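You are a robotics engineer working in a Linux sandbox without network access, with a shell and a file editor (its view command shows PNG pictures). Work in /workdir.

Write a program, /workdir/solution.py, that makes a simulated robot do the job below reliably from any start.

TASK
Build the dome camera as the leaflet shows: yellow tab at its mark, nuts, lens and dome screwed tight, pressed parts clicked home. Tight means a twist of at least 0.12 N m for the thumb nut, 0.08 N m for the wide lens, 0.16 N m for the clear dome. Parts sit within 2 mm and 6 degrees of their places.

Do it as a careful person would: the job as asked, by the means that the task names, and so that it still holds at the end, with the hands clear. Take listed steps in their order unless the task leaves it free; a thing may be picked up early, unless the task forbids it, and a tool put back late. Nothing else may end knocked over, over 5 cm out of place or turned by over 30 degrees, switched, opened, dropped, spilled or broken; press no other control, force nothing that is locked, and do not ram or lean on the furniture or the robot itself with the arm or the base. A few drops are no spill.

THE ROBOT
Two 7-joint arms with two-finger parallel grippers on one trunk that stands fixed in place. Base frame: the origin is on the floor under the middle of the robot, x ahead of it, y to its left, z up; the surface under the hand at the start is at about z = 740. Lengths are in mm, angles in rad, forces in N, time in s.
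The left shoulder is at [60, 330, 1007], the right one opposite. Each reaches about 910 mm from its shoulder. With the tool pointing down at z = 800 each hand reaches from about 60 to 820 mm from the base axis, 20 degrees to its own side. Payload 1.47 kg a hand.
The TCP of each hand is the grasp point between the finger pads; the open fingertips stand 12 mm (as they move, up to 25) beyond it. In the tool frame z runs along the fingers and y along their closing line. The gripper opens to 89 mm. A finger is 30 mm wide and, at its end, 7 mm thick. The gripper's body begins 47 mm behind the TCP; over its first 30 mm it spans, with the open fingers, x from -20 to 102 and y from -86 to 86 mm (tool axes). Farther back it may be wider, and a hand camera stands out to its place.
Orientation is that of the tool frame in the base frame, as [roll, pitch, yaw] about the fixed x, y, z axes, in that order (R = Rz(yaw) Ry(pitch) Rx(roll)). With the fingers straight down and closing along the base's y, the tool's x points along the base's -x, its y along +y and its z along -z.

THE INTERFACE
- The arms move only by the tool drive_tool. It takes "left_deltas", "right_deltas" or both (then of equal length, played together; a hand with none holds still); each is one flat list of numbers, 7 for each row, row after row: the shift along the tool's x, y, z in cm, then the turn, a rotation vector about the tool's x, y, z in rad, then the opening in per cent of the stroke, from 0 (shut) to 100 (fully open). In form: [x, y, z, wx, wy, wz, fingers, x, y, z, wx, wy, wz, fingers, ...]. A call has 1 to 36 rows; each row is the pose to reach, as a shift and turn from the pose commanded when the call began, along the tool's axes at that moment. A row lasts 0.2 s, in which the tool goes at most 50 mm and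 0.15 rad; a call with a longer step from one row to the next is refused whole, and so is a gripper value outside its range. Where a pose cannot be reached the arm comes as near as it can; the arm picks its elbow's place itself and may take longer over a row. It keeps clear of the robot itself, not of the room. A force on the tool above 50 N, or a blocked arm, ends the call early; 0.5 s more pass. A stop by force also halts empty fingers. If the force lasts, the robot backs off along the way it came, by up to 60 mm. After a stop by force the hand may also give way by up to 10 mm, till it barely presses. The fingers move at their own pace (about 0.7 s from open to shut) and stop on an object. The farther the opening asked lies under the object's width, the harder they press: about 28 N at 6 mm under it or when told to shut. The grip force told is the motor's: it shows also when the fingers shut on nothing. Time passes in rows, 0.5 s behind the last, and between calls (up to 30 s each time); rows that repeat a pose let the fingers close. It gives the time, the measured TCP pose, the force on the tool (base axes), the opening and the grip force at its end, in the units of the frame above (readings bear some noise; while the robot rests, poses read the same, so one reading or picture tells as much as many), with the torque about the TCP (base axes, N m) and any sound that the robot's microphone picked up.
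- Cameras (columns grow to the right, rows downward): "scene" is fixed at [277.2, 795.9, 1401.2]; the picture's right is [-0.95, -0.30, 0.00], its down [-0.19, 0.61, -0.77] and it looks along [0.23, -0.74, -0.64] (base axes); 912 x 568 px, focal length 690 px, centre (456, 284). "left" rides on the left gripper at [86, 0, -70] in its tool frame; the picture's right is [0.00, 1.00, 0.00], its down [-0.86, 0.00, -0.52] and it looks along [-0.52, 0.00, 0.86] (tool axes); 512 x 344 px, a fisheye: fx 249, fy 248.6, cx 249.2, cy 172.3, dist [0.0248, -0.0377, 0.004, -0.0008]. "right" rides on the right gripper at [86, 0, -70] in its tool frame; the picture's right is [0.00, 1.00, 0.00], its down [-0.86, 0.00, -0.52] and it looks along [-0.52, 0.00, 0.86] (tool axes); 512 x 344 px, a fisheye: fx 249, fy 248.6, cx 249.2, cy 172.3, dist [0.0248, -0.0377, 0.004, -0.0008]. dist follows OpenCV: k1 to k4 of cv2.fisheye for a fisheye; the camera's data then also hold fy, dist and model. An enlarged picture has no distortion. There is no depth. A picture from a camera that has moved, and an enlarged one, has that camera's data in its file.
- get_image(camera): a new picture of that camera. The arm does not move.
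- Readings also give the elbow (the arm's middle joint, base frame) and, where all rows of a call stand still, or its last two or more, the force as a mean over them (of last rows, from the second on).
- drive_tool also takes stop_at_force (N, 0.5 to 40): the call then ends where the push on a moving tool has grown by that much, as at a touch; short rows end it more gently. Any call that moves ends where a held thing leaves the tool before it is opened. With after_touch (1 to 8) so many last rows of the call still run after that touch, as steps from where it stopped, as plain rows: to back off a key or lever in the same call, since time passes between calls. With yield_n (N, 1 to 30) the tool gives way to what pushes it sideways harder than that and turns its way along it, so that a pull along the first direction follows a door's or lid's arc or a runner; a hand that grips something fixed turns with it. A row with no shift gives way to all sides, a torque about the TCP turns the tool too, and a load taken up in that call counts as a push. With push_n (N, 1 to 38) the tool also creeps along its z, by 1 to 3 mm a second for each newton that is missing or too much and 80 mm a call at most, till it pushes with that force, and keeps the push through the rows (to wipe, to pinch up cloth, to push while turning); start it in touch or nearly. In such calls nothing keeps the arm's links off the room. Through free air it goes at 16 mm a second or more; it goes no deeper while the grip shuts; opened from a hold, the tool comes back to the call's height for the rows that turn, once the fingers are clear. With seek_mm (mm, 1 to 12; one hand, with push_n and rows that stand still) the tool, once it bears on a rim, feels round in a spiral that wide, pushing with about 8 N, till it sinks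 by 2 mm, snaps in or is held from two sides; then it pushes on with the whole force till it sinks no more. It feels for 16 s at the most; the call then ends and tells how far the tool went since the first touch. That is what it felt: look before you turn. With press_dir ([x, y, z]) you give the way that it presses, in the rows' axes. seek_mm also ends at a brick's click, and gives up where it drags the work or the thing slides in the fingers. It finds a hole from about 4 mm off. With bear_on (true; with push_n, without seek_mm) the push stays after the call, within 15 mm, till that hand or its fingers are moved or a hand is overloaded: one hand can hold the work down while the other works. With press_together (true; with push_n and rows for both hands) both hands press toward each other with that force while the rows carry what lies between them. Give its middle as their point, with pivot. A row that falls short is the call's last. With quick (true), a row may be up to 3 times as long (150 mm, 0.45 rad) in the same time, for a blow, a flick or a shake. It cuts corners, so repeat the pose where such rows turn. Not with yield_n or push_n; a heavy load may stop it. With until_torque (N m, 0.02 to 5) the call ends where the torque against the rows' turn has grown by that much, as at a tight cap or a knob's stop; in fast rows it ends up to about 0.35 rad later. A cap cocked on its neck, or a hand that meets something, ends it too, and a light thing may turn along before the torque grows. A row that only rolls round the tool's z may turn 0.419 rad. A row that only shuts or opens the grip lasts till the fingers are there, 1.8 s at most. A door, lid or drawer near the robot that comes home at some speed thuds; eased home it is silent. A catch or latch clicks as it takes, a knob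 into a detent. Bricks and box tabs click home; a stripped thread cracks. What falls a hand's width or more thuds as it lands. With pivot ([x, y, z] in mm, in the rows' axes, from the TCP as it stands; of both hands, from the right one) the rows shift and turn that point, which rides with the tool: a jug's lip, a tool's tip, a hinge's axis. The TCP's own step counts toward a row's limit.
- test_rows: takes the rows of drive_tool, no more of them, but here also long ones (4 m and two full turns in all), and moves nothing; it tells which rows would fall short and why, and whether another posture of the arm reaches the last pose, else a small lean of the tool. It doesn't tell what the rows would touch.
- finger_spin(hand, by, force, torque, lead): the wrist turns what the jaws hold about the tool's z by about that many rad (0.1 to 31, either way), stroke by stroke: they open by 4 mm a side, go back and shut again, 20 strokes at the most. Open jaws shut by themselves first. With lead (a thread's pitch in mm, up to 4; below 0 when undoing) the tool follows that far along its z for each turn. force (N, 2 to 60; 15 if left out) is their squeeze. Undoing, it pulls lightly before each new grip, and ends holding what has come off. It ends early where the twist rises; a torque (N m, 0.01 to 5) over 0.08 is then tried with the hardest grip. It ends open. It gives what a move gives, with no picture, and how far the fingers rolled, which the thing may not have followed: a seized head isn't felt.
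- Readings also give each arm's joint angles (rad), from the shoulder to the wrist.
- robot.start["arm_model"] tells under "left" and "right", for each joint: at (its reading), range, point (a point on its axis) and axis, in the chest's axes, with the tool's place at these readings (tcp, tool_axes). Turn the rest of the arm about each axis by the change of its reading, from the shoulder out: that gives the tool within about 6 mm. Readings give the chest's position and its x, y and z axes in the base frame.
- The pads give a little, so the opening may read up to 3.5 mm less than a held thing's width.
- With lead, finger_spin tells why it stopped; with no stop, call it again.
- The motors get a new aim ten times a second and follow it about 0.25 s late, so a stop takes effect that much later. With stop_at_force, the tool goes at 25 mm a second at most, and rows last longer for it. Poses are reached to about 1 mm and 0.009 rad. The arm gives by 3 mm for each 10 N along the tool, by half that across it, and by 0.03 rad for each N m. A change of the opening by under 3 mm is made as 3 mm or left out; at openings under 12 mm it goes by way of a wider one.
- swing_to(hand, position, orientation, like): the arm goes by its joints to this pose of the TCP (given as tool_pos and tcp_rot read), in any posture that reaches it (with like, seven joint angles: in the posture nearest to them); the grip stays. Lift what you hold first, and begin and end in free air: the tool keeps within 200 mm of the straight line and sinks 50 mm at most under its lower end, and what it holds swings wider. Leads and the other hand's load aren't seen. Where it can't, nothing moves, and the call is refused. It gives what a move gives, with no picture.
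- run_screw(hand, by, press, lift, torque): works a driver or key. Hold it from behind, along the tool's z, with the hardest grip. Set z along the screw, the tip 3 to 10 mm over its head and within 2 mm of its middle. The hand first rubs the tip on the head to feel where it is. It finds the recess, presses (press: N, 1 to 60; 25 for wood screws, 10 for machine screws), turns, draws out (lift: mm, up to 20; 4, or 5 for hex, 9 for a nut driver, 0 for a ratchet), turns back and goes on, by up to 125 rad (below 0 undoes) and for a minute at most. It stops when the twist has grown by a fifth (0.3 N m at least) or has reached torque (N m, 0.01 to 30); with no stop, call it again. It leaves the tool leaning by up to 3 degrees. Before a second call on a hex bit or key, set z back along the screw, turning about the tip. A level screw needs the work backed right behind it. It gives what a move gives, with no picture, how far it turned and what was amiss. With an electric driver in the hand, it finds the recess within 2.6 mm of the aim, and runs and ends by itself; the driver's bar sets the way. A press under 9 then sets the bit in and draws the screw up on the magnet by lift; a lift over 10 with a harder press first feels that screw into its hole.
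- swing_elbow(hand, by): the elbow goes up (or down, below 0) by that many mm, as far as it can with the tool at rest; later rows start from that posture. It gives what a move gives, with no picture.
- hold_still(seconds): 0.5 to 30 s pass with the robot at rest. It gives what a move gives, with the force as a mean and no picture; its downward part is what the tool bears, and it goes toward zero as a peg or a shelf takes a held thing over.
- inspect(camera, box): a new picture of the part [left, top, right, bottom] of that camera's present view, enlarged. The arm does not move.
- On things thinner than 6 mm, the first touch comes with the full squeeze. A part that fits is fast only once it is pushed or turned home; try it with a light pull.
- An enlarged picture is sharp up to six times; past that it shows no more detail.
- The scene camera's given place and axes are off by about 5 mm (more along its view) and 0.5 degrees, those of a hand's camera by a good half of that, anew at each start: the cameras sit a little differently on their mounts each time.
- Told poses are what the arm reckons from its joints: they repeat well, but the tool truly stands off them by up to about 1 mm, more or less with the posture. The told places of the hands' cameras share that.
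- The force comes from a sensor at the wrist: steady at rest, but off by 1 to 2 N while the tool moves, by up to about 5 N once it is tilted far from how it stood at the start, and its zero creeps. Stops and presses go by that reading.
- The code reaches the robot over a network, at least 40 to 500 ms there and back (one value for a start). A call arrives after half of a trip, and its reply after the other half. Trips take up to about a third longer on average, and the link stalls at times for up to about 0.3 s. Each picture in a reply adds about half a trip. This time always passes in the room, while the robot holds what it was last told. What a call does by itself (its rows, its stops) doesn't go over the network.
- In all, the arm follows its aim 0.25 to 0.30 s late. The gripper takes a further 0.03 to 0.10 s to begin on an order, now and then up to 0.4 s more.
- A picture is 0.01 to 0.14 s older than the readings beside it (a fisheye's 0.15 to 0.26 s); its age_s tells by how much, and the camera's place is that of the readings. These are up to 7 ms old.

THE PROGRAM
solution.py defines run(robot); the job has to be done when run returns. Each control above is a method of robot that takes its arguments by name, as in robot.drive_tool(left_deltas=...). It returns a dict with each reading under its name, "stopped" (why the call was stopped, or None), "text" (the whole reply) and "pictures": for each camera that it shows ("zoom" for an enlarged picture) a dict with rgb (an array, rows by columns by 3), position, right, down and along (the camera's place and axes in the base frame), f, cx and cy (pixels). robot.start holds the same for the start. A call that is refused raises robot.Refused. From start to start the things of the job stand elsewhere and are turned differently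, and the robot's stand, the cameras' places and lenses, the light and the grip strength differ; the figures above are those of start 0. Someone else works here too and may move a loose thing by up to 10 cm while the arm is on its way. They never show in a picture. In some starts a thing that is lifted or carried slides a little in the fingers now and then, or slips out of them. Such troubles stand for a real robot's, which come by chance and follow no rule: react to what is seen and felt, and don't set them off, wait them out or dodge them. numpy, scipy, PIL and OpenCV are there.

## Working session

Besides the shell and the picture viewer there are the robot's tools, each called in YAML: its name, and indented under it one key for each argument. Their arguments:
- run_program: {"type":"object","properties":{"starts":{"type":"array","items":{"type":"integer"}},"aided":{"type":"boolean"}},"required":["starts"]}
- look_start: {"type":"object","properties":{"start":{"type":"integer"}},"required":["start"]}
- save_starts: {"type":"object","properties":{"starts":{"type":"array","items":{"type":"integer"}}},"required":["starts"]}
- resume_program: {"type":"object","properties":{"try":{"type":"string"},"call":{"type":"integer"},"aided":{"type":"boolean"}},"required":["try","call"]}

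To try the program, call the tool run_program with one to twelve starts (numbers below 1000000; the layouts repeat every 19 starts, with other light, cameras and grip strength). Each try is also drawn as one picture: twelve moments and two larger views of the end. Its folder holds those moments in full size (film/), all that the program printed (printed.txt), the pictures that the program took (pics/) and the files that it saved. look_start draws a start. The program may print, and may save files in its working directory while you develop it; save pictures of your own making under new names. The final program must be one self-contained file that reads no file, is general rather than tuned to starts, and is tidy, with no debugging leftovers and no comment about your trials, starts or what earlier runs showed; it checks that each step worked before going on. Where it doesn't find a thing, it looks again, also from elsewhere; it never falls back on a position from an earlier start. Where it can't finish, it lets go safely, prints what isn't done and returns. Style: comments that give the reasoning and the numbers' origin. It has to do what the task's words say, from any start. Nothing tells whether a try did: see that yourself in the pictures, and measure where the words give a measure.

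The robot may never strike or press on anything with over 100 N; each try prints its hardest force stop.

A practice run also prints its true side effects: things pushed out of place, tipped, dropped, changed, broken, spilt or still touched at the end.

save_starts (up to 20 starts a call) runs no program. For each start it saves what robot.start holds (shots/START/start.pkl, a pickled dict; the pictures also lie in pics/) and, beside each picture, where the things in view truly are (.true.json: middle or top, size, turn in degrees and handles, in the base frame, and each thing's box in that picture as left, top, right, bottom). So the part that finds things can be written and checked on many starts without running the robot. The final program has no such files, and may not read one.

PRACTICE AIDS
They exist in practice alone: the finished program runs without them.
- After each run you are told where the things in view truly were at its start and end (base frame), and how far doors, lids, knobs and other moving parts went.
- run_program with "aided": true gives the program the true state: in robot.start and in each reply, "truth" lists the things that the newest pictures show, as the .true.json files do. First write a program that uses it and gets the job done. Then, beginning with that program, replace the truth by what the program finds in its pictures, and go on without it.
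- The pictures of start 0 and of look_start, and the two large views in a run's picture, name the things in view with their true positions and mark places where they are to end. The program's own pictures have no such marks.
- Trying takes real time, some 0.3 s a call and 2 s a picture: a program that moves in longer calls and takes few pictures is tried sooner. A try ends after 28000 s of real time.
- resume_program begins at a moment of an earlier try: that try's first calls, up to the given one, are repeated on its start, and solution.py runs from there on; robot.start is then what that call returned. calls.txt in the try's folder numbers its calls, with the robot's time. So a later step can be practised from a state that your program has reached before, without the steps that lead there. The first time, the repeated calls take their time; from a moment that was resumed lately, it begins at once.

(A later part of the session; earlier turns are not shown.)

View /workdir/tmp/m.png

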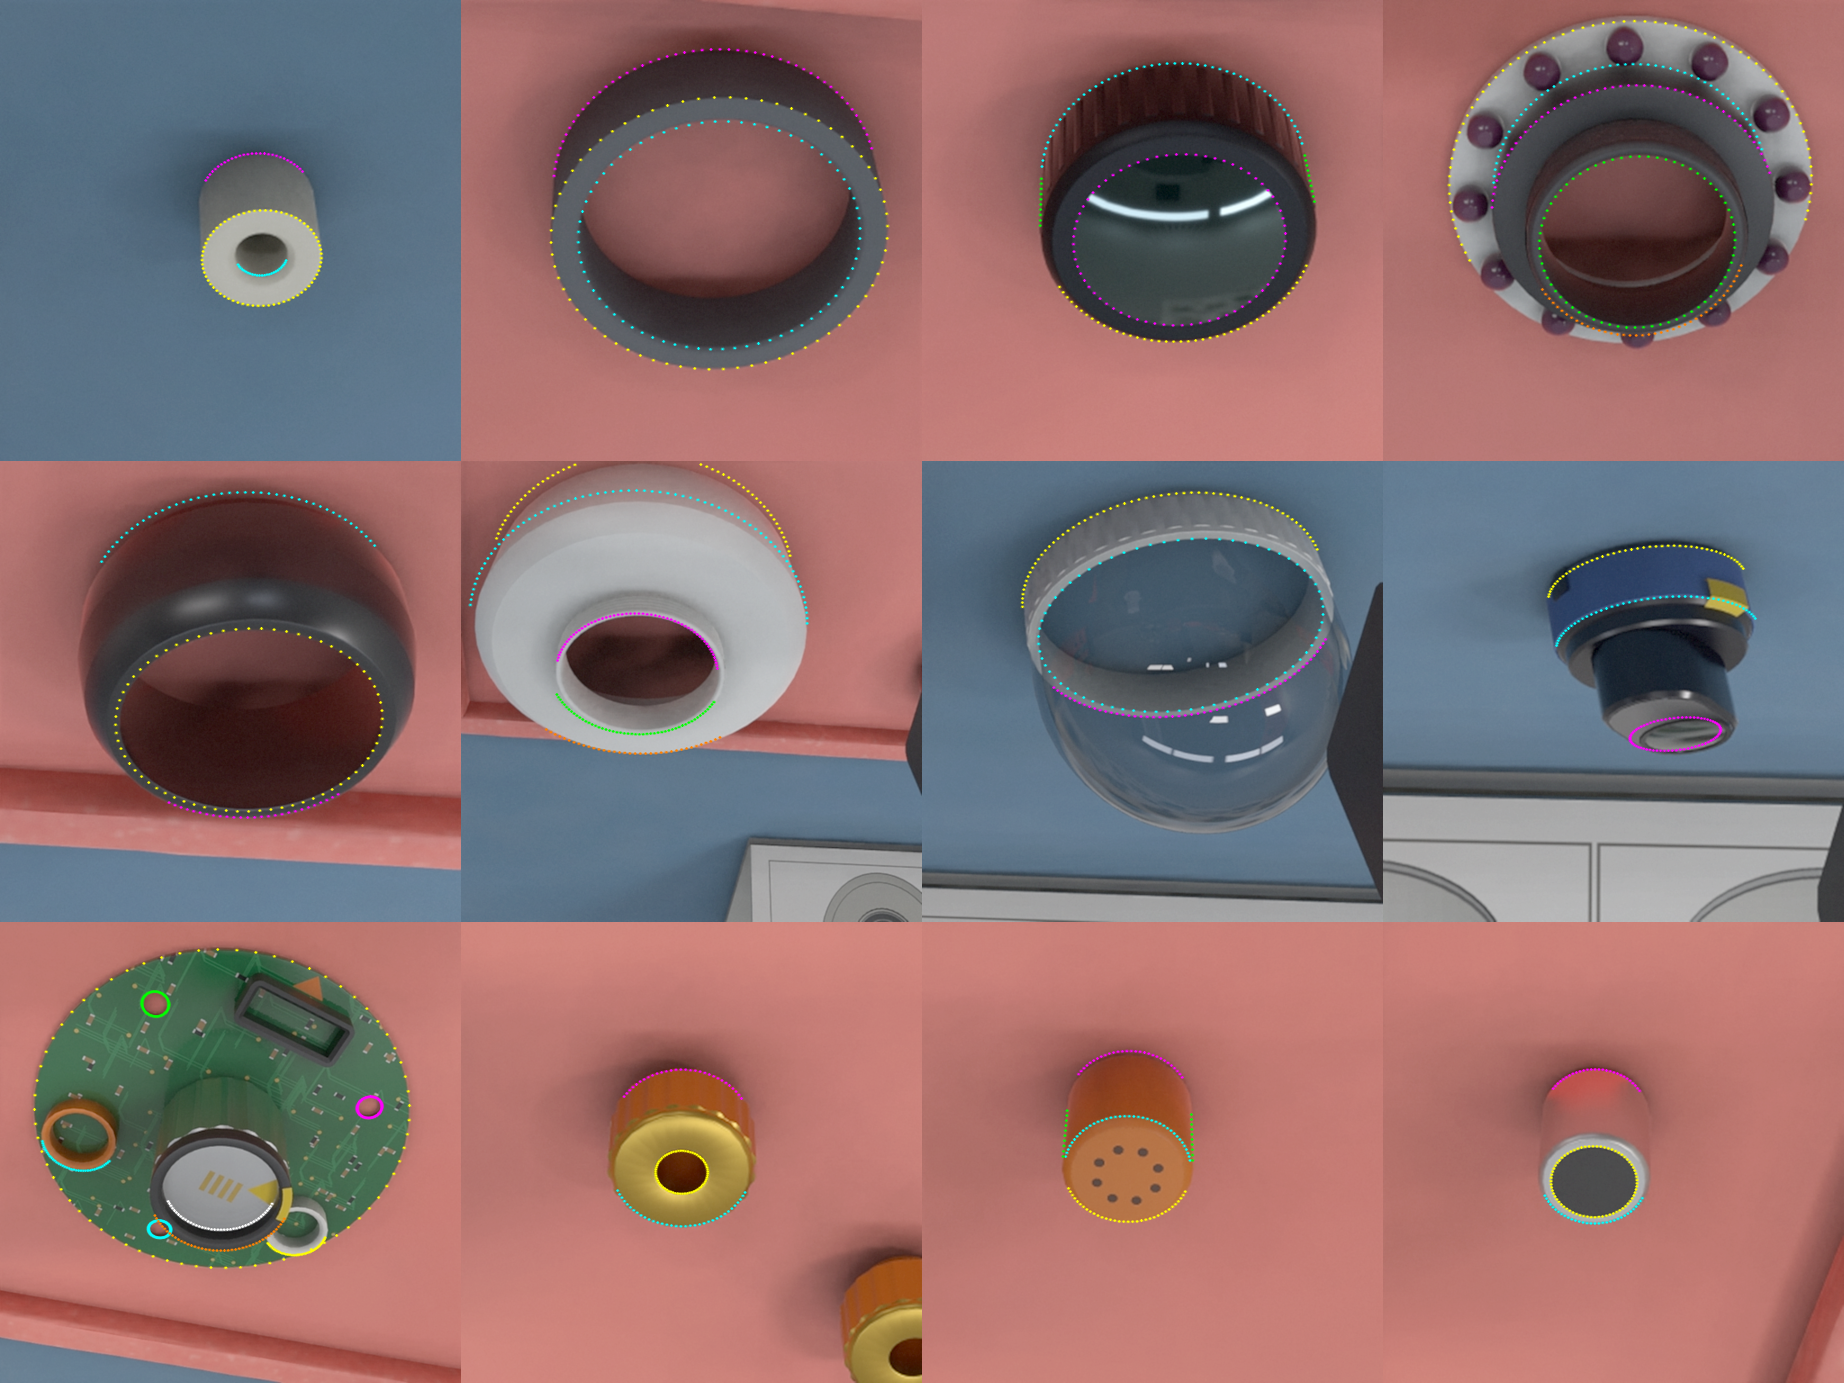

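```bash
cd /workdir && ls && cat src/a_head.py src/b_geom.py
```

```text
dev.py
e1.py
lib.py
mk.sh
mont.py
pics
runs
shots
solution.py
src
start0
t1.py
t2.py
t3.py
t4.py
t5.py
t6.py
tmp
tools.py
"""Builds the dome camera in the twelve steps of its leaflet."""
import math
from collections import namedtuple

import cv2
import numpy as np
from scipy.optimize import least_squares
from scipy.spatial.transform import Rotation

# ----------------------------------------------------------------------------------------------
# Frames and pictures
# ----------------------------------------------------------------------------------------------
UP = np.array([0.0, 0.0, 1.0])


def unit(v):
    return v / np.maximum(np.linalg.norm(v, axis=-1, keepdims=True), 1e-12)


def wrap(angle):
    return (angle + math.pi) % math.tau - math.pi


def heading(v):
    return math.atan2(v[1], v[0])


def level(angle):
    return np.array([math.cos(angle), math.sin(angle), 0.0])


def apart(a, b):
    """Distance seen from above."""
    return math.hypot(a[0] - b[0], a[1] - b[1])


def turn(rotvec):
    return cv2.Rodrigues(np.asarray(rotvec, float))[0]


def turn_of(matrix):
    return Rotation.from_matrix(matrix).as_rotvec()


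class Pose:
    """A place and a set of axes; `a * b` is b given in a's frame."""

    def __init__(self, at=(0, 0, 0), axes=None):
        self.at = np.array(at, float)
        self.axes = np.eye(3) if axes is None else axes

    @classmethod
    def upright(cls, at, yaw=0.0):
        return cls(at, turn(yaw * UP))

    def __mul__(self, other):
        return Pose(self.outer(other.at), self.axes @ other.axes)

    def inverse(self):
        return Pose(-self.at @ self.axes, self.axes.T)

    def outer(self, points):
        return np.asarray(points, float) @ self.axes.T + self.at

    def inner(self, points):
        return (np.asarray(points, float) - self.at) @ self.axes

    def shifted(self, by):
        return Pose(self.at + by, self.axes)

    @property
    def yaw(self):
        return heading(self.axes[:, 0])

    @property
    def lean(self):
        return math.acos(min(1.0, abs(self.axes[2, 2])))


class View:
    """An enlarged (undistorted) picture with the pose of its camera."""

    def __init__(self, picture, camera, blinds=()):
        self.rgb = picture["rgb"]
        self.f = picture["f"]
        self.centre = np.array([picture["cx"], picture["cy"]])
        self.camera = camera
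        self.blinds = list(blinds)
        self._smooth = {}

    @property
    def eye(self):
        return self.camera.at

    def project(self, points):
        q = self.camera.inner(points)
        return self.centre + self.f * q[..., :2] / np.maximum(q[..., 2:], 1.0)

    def on_level(self, pixels, z):
        q = (np.asarray(pixels, float) - self.centre) / self.f
        ray = np.concatenate([q, np.ones_like(q[..., :1])], -1) @ self.camera.axes.T
        return self.eye + ray * (z - self.eye[2]) / ray[..., 2:]

    def px_per_mm(self, point):
        return self.f / self.camera.inner(point)[2]

    def holds(self, pixels, margin=3):
        limit = np.array(self.rgb.shape[1::-1]) - 1 - margin
        return ((pixels >= margin) & (pixels <= limit)).all(-1)

    def colours(self, pixels, blur=1.0):
        """The smoothed picture at an array of pixel places (rows x columns x 2)."""
        if blur not in self._smooth:
            self._smooth[blur] = cv2.GaussianBlur(self.rgb.astype(np.float32), (0, 0), blur)
        return cv2.remap(self._smooth[blur], pixels.astype(np.float32), None, cv2.INTER_LINEAR,
                         borderMode=cv2.BORDER_REPLICATE)

    def sees(self, points, blinds=()):
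        clear = self.holds(self.project(points))
        for blind in [*self.blinds, *blinds]:
            clear &= ~blind.hides(self.eye, points)
        return clear


def _span(start, step, low, high):
    """The stretch of t over which start + t * step lies between low and high."""
    step = np.where(np.abs(step) < 1e-9, 1e-9, step)
    a, b = (low - start) / step, (high - start) / step
    return np.minimum(a, b), np.maximum(a, b)


class Box(namedtuple("Box", "pose low high")):
    def hides(self, eye, points):
        start = self.pose.inner(eye)
        enter, leave = _span(start, self.pose.inner(points) - start, np.array(self.low), np.array(self.high))
        return np.maximum(enter.max(-1), 0) < np.minimum(leave.min(-1), 0.995)


class Drum(namedtuple("Drum", "pose radius low high")):
    def hides(self, eye, points):
        start = self.pose.inner(eye)
        step = self.pose.inner(points) - start
        enter, leave = _span(start[2], step[..., 2], self.low, self.high)
        a = np.maximum((step[..., :2] ** 2).sum(-1), 1e-9)
        b = step[..., :2] @ start[:2]
        root = np.sqrt(np.maximum(b * b - a * (start[:2] @ start[:2] - self.radius ** 2), 0))
        enter, leave = np.maximum(enter, (-b - root) / a), np.minimum(leave, (-b + root) / a)
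        return np.maximum(enter, 0) < np.minimum(leave, 0.995)


# ----------------------------------------------------------------------------------------------
# Fitting the outline of a known shape to a picture
# ----------------------------------------------------------------------------------------------
# Each kind of edge gives points on it, its direction there and the side that counts as outside,
# all in the shape's own frame. `sign` is +1 where that side is the brighter one, -1 where it is
# the darker one and 0 where this depends on what lies behind.
class Rim(namedtuple("Rim", "radius z arc sign at", defaults=((-180, 180), 0, (0, 0)))):
    """A level circle; its arc counts in degrees from the side that faces the camera."""

    def points(self, eye):
        first, last = np.radians(self.arc)
        count = int(np.clip(8 * (last - first) * self.radius ** 0.3, 8, 70))
        angle = heading(eye[:2] - self.at) + first + (last - first) * (np.arange(count) + 0.5) / count
        out = np.stack([np.cos(angle), np.sin(angle), 0 * angle], 1)
        return out * self.radius + (*self.at, self.z), np.cross(UP, out), out


class Flanks(namedtuple("Flanks", "radius low high sign at", defaults=(0, (0, 0)))):
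    """The two straight edges that an upright cylinder shows."""

    def points(self, eye):
        to_eye = eye[:2] - self.at
        half = math.acos(min(1.0, self.radius / np.linalg.norm(to_eye)))
        count = 10 if half > 1.0 else 0
        out = np.repeat([level(heading(to_eye) + half), level(heading(to_eye) - half)], count, 0)
        z = np.tile(np.linspace(self.low, self.high, count), 2)
        return out * self.radius + (*self.at, 0) + np.outer(z, UP), np.tile(UP, (2 * count, 1)), out


class Line(namedtuple("Line", "start end out sign", defaults=(0,))):
    def points(self, eye):
        along = np.subtract(self.end, self.start)
        count = 12
        return (np.linspace(self.start, self.end, count), np.tile(unit(along), (count, 1)),
                np.tile(np.array(self.out, float), (count, 1)))


def polygon(corners, z, sign=0, trim=0.15):
    """The sides of a level polygon, without their rounded ends."""
    corners = np.array([(x, y, z) for x, y in corners], float)
    lines = []
    for a, b in zip(corners, np.roll(corners, -1, 0)):
        out = unit(np.cross(b - a, UP))
        out *= np.sign(out @ (a - corners.mean(0)))
        lines.append(Line(a + trim * (b - a), b - trim * (b - a), out, sign))
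    return lines


Shape = namedtuple("Shape", "edges bulk", defaults=((),))  # bulk: (x, y, radius, low, high) drums
Marks = namedtuple("Marks", "points pixels normals signs groups")
Fit = namedtuple("Fit", "pose support count")


def bulk_of(shape, pose, margin=0.0):
    return [Drum(pose * Pose((x, y, 0)), radius + margin, low - margin, high + margin)
            for x, y, radius, low, high in shape.bulk]


def outline(view, shape, pose, blinds=()):
    """The points of a shape's edges that this picture can show."""
    eye = pose.inner(view.eye)
    pieces = [edge.points(eye) for edge in shape.edges]
    points, along, out = (np.concatenate(p) for p in zip(*pieces))
    groups = np.repeat(np.arange(len(pieces)), [len(p[0]) for p in pieces])
    keep = view.sees(pose.outer(points), [*blinds, *bulk_of(shape, pose, -0.4)])
    points, along, out, groups = points[keep], along[keep], out[keep], groups[keep]
    pixels = view.project(pose.outer(points))
    normals = unit(view.project(pose.outer(points + 0.1 * along)) - pixels)[:, ::-1] * (1, -1)
    normals *= np.sign(((view.project(pose.outer(points + 0.1 * out)) - pixels) * normals).sum(1))[:, None]
    return Marks(points, pixels, normals, np.array([e.sign for e in shape.edges])[groups], groups)


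def contrast(step, signs):
    """How strong a colour step is, given which way its brightness has to go."""
    size = np.linalg.norm(step, axis=-1)
    return np.where(signs * step.sum(-1) < 0, 0.0, size)


def edge_score(view, marks, shifts, blur):
    """How well the outline lies on edges for each of some shifts in the picture (0 to 1)."""
    places = marks.pixels[:, None] + shifts[None]
    across = blur * marks.normals[:, None]
    step = view.colours(places + across, blur) - view.colours(places - across, blur)
    aside = across[..., ::-1] * (1, -1)
    slant = np.linalg.norm(view.colours(places + aside, blur) - view.colours(places - aside, blur), axis=-1)
    size = np.maximum(contrast(step, marks.signs[:, None]) - slant, 0)
    return (size / (size + 10)).mean(0)


def slide_onto(view, shape, pose, reach, blinds=()):
    """Shifts a shape, at its height and by up to `reach` mm, to where its outline fits best."""
    for _ in range(2):
        marks = outline(view, shape, pose, blinds)
        if len(marks.points) < 12:
            return pose
        middle = pose.outer(marks.points.mean(0))
        span = reach * view.px_per_mm(middle)
        pace = max(1.0, round(span / 10) / 2)
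        grid = np.arange(-math.ceil(span / pace), math.ceil(span / pace) + 1) * pace
        shifts = np.stack(np.meshgrid(grid, grid), -1).reshape(-1, 2)
        shifts = shifts[np.linalg.norm(shifts, axis=1) <= span + pace]
        best = shifts[np.argmax(edge_score(view, marks, shifts, max(1.0, 0.6 * pace)))]
        pose = pose.shifted(view.on_level(view.project(middle) + best, middle[2]) - middle)
        reach = max(0.8, 0.25 * reach)
    return pose


def trace(view, marks, window):
    """For each point, how far off (px, along its normal) the edge lies, and how strong it is."""
    offsets = np.arange(-math.ceil(2 * window) - 2, math.ceil(2 * window) + 3) / 2
    colours = view.colours(marks.pixels[:, None] + offsets[None, :, None] * marks.normals[:, None])
    size = contrast(colours[:, 2:] - colours[:, :-2], marks.signs[:, None])
    a, b, c = size[:, :-2], size[:, 1:-1], size[:, 2:]
    offsets = offsets[2:-2]
    # Of several edges in the window, a near one wins over a somewhat stronger far one.
    merit = np.where((b >= a) & (b >= c), b, 0) * np.exp(-0.7 * (offsets / window) ** 2)
    row, best = np.arange(len(b)), merit.argmax(1)
    a, b, c = a[row, best], b[row, best], c[row, best]
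    fine = 0.25 * (a - c) / np.minimum(a - 2 * b + c, -1e-6)
    return offsets[best] + np.clip(fine, -0.25, 0.25), np.where(merit[row, best] > 0, b, 0)


def settle(view, shape, pose, slack, blinds=(), windows=(1.0, 0.6, 0.4, 0.4), prior=None):
    """Least-squares fit of a shape's pose to the edges near its outline.

    `slack` says how far the pose may plausibly lie from `prior` (by default the pose given): mm
    along and rad about the base axes. The support is the share of the outline found on an edge.
    """
    prior = prior or pose
    slack = np.array(slack, float)

    def moved(x):
        return Pose(prior.at + x[:3] * slack[:3], turn(x[3:] * slack[3:]) @ prior.axes)

    x = np.r_[pose.at - prior.at, turn_of(pose.axes @ prior.axes.T)] / slack
    for window in windows:
        marks = outline(view, shape, moved(x), blinds)
        if len(marks.points) < 12:
            return Fit(moved(x), 0.0, 0)
        scale = view.px_per_mm(moved(x).outer(marks.points.mean(0)))
        offset, size = trace(view, marks, max(window * scale, 1.5))
        found = marks.pixels + offset[:, None] * marks.normals
        # Neighbouring points share their errors, so each counts as good to 0.25 mm only.
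        weight = np.where(size > 1.5, size / (size + 4), 0) / 0.25
        spread = max(0.25 * window, 0.5 / scale)

        def misses(x):
            return ((view.project(moved(x).outer(marks.points)) - found) * marks.normals).sum(1) / scale

        for _ in range(4):
            miss = misses(x)
            slope = np.stack([misses(x + 1e-3 * e) - miss for e in np.eye(6)], 1) / 1e-3
            trust = weight ** 2 / (1 + (miss / spread) ** 2)
            x = x - np.linalg.solve(slope.T @ (slope * trust[:, None]) + np.eye(6), slope.T @ (trust * miss) + x)
    on_edge = (size > 1.5) & (np.abs(misses(x)) < max(0.2, 1.0 / scale))
    return Fit(moved(x), float(on_edge.mean()), len(on_edge))
```

```bash
cd /workdir && cat src/c_shapes.py && cat lib.py && cat dev.py && cat mk.sh && cat tools.py
```

```text
# ----------------------------------------------------------------------------------------------
# The kit. Sizes in mm, measured in enlarged pictures of the parts; z counts from a part's foot.
# ----------------------------------------------------------------------------------------------
NEAR, FAR = (-80, 80), (110, 250)
STUDS = [(0.0, 37.5), (-29.55, -23.1), (29.55, -23.1)]
STUD_TOP = 25.0
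BASE_MARK = [(0, -46.6), (-6, -36.1), (6, -36.1)]
BASE = Shape([Rim(55.65, 3, NEAR, -1), Rim(52, 9.5, (130, 230), -1), Rim(50.4, 9.5, (125, 235), 1),
              *polygon(BASE_MARK, 3.1), *[Rim(1.6, STUD_TOP, at=s) for s in STUDS],
              *[Flanks(2.3, 15, 23, at=s) for s in STUDS]])
SLEEVE = Shape([Rim(6.45, 11), Rim(2.85, 10.2, FAR, 1), Rim(6.45, 0, (-60, 60))], [(0, 0, 6.5, 0, 11)][:0])
NUT = Shape([Rim(2.75, 12, sign=1), Rim(7.3, 11.6, FAR), Rim(7.5, 3.5, (-60, 60))])
CAPSULE = Shape([Rim(6.7, 13.6, FAR), Rim(6.7, 13.4, NEAR, -1), Rim(6.8, 0.3, (-60, 60)), Flanks(6.9, 3, 12)])
MICROPHONE = Shape([Rim(4.55, 14, sign=1), Rim(5.6, 13.7, FAR), Rim(5.7, 0.3, (-60, 60))])
MIC_SOCKET, CAPSULE_SOCKET, SLOT = (-31.2, 16.9), (31.2, 16.9), (0, -35.3)
BOARD = Shape([Rim(47.4, 1.6), *[Rim(3.1, 1.6, at=s) for s in STUDS],
               Rim(15.8, 29.6, FAR), Rim(12.9, 25.6, FAR, -1),
               Rim(8.4, 6.6, FAR, -1, MIC_SOCKET), Rim(9.3, 6.6, FAR, 0, CAPSULE_SOCKET)],
              [(0, 0, 16.5, 1.6, 25)])
IR_RING = Shape([Rim(22.5, 1.6, (-110, 110)), Rim(17, 1.6, NEAR, 1), Rim(17, 8, NEAR), Rim(11.3, 15), Rim(12.6, 14.7, FAR)],
                [(0, 0, 13, 0, 14)])
LENS = Shape([Rim(14.6, 11.5, FAR, 1), Rim(15, 0, NEAR, 1), Rim(11.4, 12.5), Flanks(15, 1, 10, 1)])
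SEAL = Shape([Rim(18.5, 10), Rim(15.5, 10), Rim(18.5, 0, NEAR, 1)])
LINER = Shape([Rim(19.5, 23.6), Rim(25.3, 0.5, (-60, 60), 1), Rim(21, 23.6, (140, 220), 1)])
HOUSING = Shape([Rim(56, 0, (-70, 70)), Rim(56, 26, NEAR, -1), Rim(25, 43, NEAR), Rim(27, 43, FAR), Rim(50, 33, (140, 220))])
DOME = Shape([Rim(30, 0, NEAR), Rim(27.5, 9), Rim(29.5, 9, FAR)])
MODULE = Shape([Rim(12.7, 0, NEAR), Rim(12.7, 7, NEAR), Rim(5.5, 19.7)])

import glob, pickle, json
for _f in sorted(glob.glob('/workdir/src/[a-y]*.py')): exec(compile(open(_f).read(),_f,'exec'))
import tools as T
from tools import show, grid
from PIL import Image
def asview(p): return View(p,Pose(p['position'],T.axes(p)))
def draw(view,items,s=1.0,gamma=0.65):
    im=cv2.resize((255*(view.rgb/255.)**gamma).astype(np.uint8),None,fx=s,fy=s,interpolation=cv2.INTER_CUBIC)
    cols=[(255,255,0),(0,255,255),(255,0,255),(0,255,0),(255,128,0),(255,255,255)]
    for it in items:
        m=outline(view,*it)
        for u,g in zip((m.pixels+0.5)*s-0.5,m.groups):
            cv2.circle(im,(int(u[0]*16),int(u[1]*16)),12,cols[g%6],-1,cv2.LINE_AA,4)
    return im
def resid(view,shape,pose,blinds=(),w=0.8):
    m=outline(view,shape,pose,blinds); sc=view.px_per_mm(pose.at)
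    o,s=trace(view,m,w*sc)
    return ' '.join('%5.2f/%.2f'%(np.median(o[k])/sc,1.48*np.median(abs(o[k]-np.median(o[k])))/sc) if (k:=(m.groups==g)&(s>1.5)).sum()>3 else '     -    ' for g in range(len(shape.edges)))
import numpy as np, cv2, math, time, os, pickle
from scipy.spatial.transform import Rotation as Rot
from PIL import Image
np.set_printoptions(precision=2, suppress=True, linewidth=150)
DOWN = np.diag([-1.,1.,-1.])
CAMP = np.array([86.,0,-70])
def Rz(a): return Rot.from_euler('z',a).as_matrix()
def Ry(a): return Rot.from_euler('y',a).as_matrix()
def Rx(a): return Rot.from_euler('x',a).as_matrix()
def project(p, X):
    X=np.atleast_2d(X)-p['position']
    x,y,z=X@p['right'],X@p['down'],X@p['along']
    if p.get('model')=='fisheye':
        r=np.hypot(x,y); th=np.arctan2(r,z); k=p['dist']
        td=th*(1+k[0]*th**2+k[1]*th**4+k[2]*th**6+k[3]*th**8)
        s=td/np.maximum(r,1e-9)
        return np.stack([p['cx']+p['f']*x*s,p['cy']+p['fy']*y*s],1)
    return np.stack([p['cx']+p['f']*x/z,p['cy']+p['f']*y/z],1)
LOG=[]
class Arm:
    def __init__(s, robot, name):
        s.r=robot; s.n=name; s.last=robot.start
        if name+'_tool_pos' not in s.last or name not in robot.start.get('pictures',{}):
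            s.last=robot.hold_still(seconds=0.5); s.pic0=dict(robot.get_image(camera=name)['pictures'][name])
        else: s.pic0=dict(robot.start['pictures'][name])
        s.g=min(100,100*s.last[name+'_finger_gap']/88.7)
        if s.last[name+'_gripper_force']>5: s.g=0
        s.p0,s.R0=s.p,s.R
    @property
    def p(s): return np.array(s.last[s.n+'_tool_pos'])
    @property
    def R(s): return Rot.from_euler('xyz',s.last[s.n+'_tcp_rot']).as_matrix()
    @property
    def F(s): return np.array(s.last[s.n+'_ft_force'])
    @property
    def T(s): return np.array(s.last[s.n+'_torque'])
    @property
    def gap(s): return s.last[s.n+'_finger_gap']
    def show(s,tag=''):
        r=s.last
        extra=[l for l in r['text'].split('\n') if not l.startswith(('left_','right_','chest','clock','left joints','right joints'))]
        print(tag,r['clock'],s.p,r[s.n+'_tcp_rot'],'F',s.F,'T',s.T,'gap',s.gap,r[s.n+'_gripper_force'],'|',r['stopped'],extra)
    def rows(s,rows,**kw):
        s.last=s.r.drive_tool(**{s.n+'_deltas':[float(x) for r in rows for x in r]},**kw)
        return s.last
    def go(s,p=None,R=None,g=None,step=40,hold=0,**kw):
        p=s.p if p is None else np.array(p,float); R=s.R if R is None else R
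        g=s.g if g is None else g
        d=s.R.T@(p-s.p); w=Rot.from_matrix(s.R.T@R).as_rotvec()
        n=max(1,int(math.ceil(max(np.linalg.norm(d)/step,np.linalg.norm(w)/0.14))))
        rows=[list(d*i/n/10)+list(w*i/n)+[g] for i in list(range(1,n+1))+[n]*hold]
        s.g=g
        return s.rows(rows,**kw)
    def to(s,p,R,g=None,tol=0.25,**kw):
        s.go(p,R,g,**kw)
        for i in range(3):
            if np.linalg.norm(s.p-p)<tol: break
            s.go(p,R)
    def grip(s,mm):
        s.g=min(100,mm/0.887); return s.rows([[0]*6+[s.g]])
    def down(s,mm,step=5,**kw):
        d=s.R.T@np.array([0,0,-mm]); n=max(1,int(math.ceil(abs(mm)/step)))
        return s.rows([list(d*i/n/10)+[0,0,0,s.g] for i in range(1,n+1)],**kw)
    def cam(s):
        pic=dict(s.pic0); T=s.R@s.R0.T
        for k in ['right','down','along']: pic[k]=T@pic[k]
        pic['position']=s.p+T@(pic['position']-s.p0); return pic
    def zoom(s,X,rad,tag=''):
        pic=s.cam()
        c=project(pic,X)[0]; h=max(rad*249/np.linalg.norm(np.array(X)-pic['position']),30)
        b=[int(max(0,c[0]-h)),int(max(0,c[1]-h)),int(min(512,c[0]+h)),int(min(344,c[1]+h))]
        z=s.r.inspect(camera=s.n,box=b)['pictures']['zoom']
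        LOG.append(dict(tag=tag,hand=s.n,p=s.p,R=s.R,gap=s.gap,pic=z,box=b,q=s.last[s.n+'_joint angles']))
        return z
def save():
    pickle.dump(LOG,open('log.pkl','wb'))
def truth(robot,name):
    return [t for t in robot.start['truth'] if t['name']==name]
#!/bin/sh
cat "$@" > /workdir/solution.py
import numpy as np, cv2, json, pickle, glob
from PIL import Image
from scipy.optimize import least_squares
from scipy.spatial.transform import Rotation as Rot
np.set_printoptions(precision=2, suppress=True, linewidth=160)
def loadpic(f):
    f=f.replace('.png','')
    p=json.load(open(f+'.json')); p={k:(np.array(v) if isinstance(v,list) else v) for k,v in p.items()}
    p['rgb']=np.array(Image.open(f+'.png').convert('RGB')); return p
def axes(p): return np.stack([p['right'],p['down'],p['along']],1)
def corr(p,c):
    A=axes(p); q=dict(p); q['position']=p['position']+A@c[:3]
    A=A@Rot.from_rotvec(c[3:6]).as_matrix(); q['right'],q['down'],q['along']=A.T; return q
def proj(p,X):
    Y=(np.atleast_2d(X)-p['position'])@axes(p)
    return np.stack([p['cx']+p['f']*Y[:,0]/Y[:,2],p['cy']+p['f']*Y[:,1]/Y[:,2]],1)
def ray(p,uv):
    uv=np.atleast_2d(uv)
    return p['along']+np.outer((uv[:,0]-p['cx'])/p['f'],p['right'])+np.outer((uv[:,1]-p['cy'])/p['f'],p['down'])
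def onplane(p,uv,z):
    d=ray(p,uv); return p['position']+d*((z-p['position'][2])/d[:,2])[:,None]
def ortho(p,c,z,half,res):
    g=np.arange(-half,half+res/2,res)
    X=np.stack(np.broadcast_arrays(c[0]+g[None,:],c[1]-g[:,None],z),-1)
    uv=proj(p,X.reshape(-1,3)).reshape(len(g),len(g),2).astype(np.float32)
    return cv2.remap(p['rgb'],uv[...,0],uv[...,1],cv2.INTER_CUBIC)
def circ(c,r,z,n=200,a=None):
    a=np.linspace(0,2*np.pi,n) if a is None else a
    return np.stack([c[0]+r*np.cos(a),c[1]+r*np.sin(a),z+0*a],1)
def overlay(p,curves,s=2,gamma=0.7):
    im=cv2.resize((255*(p['rgb']/255.)**gamma).astype(np.uint8),None,fx=s,fy=s,interpolation=cv2.INTER_CUBIC)
    cols=[(255,255,0),(0,255,255),(255,0,255),(0,255,0),(255,128,0),(255,255,255)]
    for k,X in enumerate(curves):
        for u in (proj(p,X)+0.5)*s-0.5:
            cv2.circle(im,(int(u[0]*16),int(u[1]*16)),12,cols[k%6],-1,cv2.LINE_AA,4)
    return im
def grid(ims,cols):
    h=max(i.shape[0] for i in ims);w=max(i.shape[1] for i in ims)
    M=np.zeros((h*((len(ims)+cols-1)//cols),w*cols,3),np.uint8)
    for k,i in enumerate(ims):
        if i.ndim==2: i=np.dstack([i]*3)
        M[h*(k//cols):h*(k//cols)+i.shape[0],w*(k%cols):w*(k%cols)+i.shape[1]]=i
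    return M
def show(im,f='tmp/m.png'): Image.fromarray(im).save('/workdir/'+f)
from scipy.ndimage import map_coordinates, gaussian_filter1d
def find_edges(p,X,X2,w,pol=0,chan=None,blur=1.0):
    """X points, X2 points a little to the outer side; returns measured px, normals, strength"""
    key='_b%.1f'%blur
    if key not in p: p[key]=cv2.GaussianBlur(p['rgb'].astype(np.float32),(0,0),blur)
    im=p[key]
    u=proj(p,X); t=proj(p,X2[0])-u; t/=np.linalg.norm(t,axis=1)[:,None]
    n=np.c_[t[:,1],-t[:,0]]; o=proj(p,X2[1])-u; n*=np.sign((n*o).sum(1))[:,None]
    s=np.arange(-w-1,w+1.01,0.5)
    P=(u[:,None]+n[:,None]*s[None,:,None]).astype(np.float32)
    v=cv2.remap(im,P[...,0],P[...,1],cv2.INTER_CUBIC,borderMode=cv2.BORDER_REPLICATE)
    g=(v[:,2:]-v[:,:-2])
    m=np.linalg.norm(g,axis=2) if pol==0 else pol*g.sum(2)/1.73
    k=np.argmax(m[:,1:-1],1)+1; i=np.arange(len(k))
    a,b,c=m[i,k-1],m[i,k],m[i,k+1]
    ok=(b>=a)&(b>=c)&(b>1.5)&(u>3).all(1)&(u[:,0]<im.shape[1]-4)&(u[:,1]<im.shape[0]-4)
    d=s[1:-1][k]+0.5*np.clip(0.5*(a-c)/np.minimum(a-2*b+c,-1e-6),-1,1)
    return u+n*d[:,None],n,b*ok
def circ_edges(p,c,r,z,a0,a1,wmm,pol,n=90,up=False):
    az=np.arctan2(p['position'][1]-c[1],p['position'][0]-c[0])
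    a=az+np.radians(np.linspace(a0,a1,n))
    X=circ(c,r,z,a=a); sc=p['f']/((X.mean(0)-p['position'])@p['along'])
    u,nn,b=find_edges(p,X,(circ(c,r,z,a=a+0.01),circ(c,r+0.1,z,a=a)),wmm*sc,pol)
    k=b>0
    return a[k],u[k],nn[k],sc
RC=Rot.from_rotvec([-0.4256,-0.4256,1.528]).as_matrix()
def calpic(p,c):
    R=axes(p)@RC.T; q=dict(p); q['position']=p['position']+R@c[:3]
    q['right'],q['down'],q['along']=(R@Rot.from_rotvec(c[3:6]).as_matrix()@RC).T; return q
def cal0(hand):
    C=pickle.load(open('/workdir/tmp/fing2.pkl','rb'))[0]
    return C[0 if hand=='left' else 1]+[0.55,0,-1.0,0,0,0]
def P5(i): return calpic(loadpic('/workdir/runs/005_start0/pics/%03d_zoom'%i),cal0('left' if i>75 else 'right'))
def ortho_grid(p,c,z,half,res,yaw=0,step=10):
    g=np.arange(-half,half+res/2,res); R=Rot.from_euler('z',yaw).as_matrix()
    X=np.stack(np.broadcast_arrays(g[None,:],-g[:,None],0),-1).reshape(-1,3)@R.T+[c[0],c[1],z]
    uv=proj(p,X).reshape(len(g),len(g),2).astype(np.float32)
    im=cv2.remap((255*(p['rgb']/255.)**0.7).astype(np.uint8),uv[...,0],uv[...,1],cv2.INTER_CUBIC)
    for a in np.arange(-(half//step)*step,half+1,step):
        k=int(round((a+half)/res))
        if k<len(g): im[k,::4]=255; im[::4,k]=255
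        cv2.putText(im,'%g'%a,(k,12),0,0.4,(255,255,0),1); cv2.putText(im,'%g'%-a,(0,k),0,0.4,(255,255,0),1)
    return im
def side_grid(p,c,z0,half,res,step=5,h=None):
    """view rectified on the upright plane through the axis, facing the camera"""
    d=np.array(c[:2])-p['position'][:2]; d/=np.linalg.norm(d); e=np.array([-d[1],d[0],0])
    g=np.arange(-half,half+res/2,res); h=h or 2*half; zz=np.arange(h-half/2,-half/2,-res)
    X=g[None,:,None]*e+zz[:,None,None]*[0,0,1]+[c[0],c[1],z0]
    uv=proj(p,X.reshape(-1,3)).reshape(len(zz),len(g),2).astype(np.float32)
    im=cv2.remap((255*(p['rgb']/255.)**0.55).astype(np.uint8),uv[...,0],uv[...,1],cv2.INTER_CUBIC)
    for a in np.arange(-(half//step)*step,half,step):
        k=int(round((a+half)/res)); im[::4,k]=255; cv2.putText(im,'%g'%a,(k,12),0,0.4,(255,255,0),1)
    for a in np.arange(0,zz[0],step):
        k=int(round((zz[0]-a)/res)); im[k,::4]=255; cv2.putText(im,'%g'%a,(0,k),0,0.4,(255,255,0),1)
    return im
```

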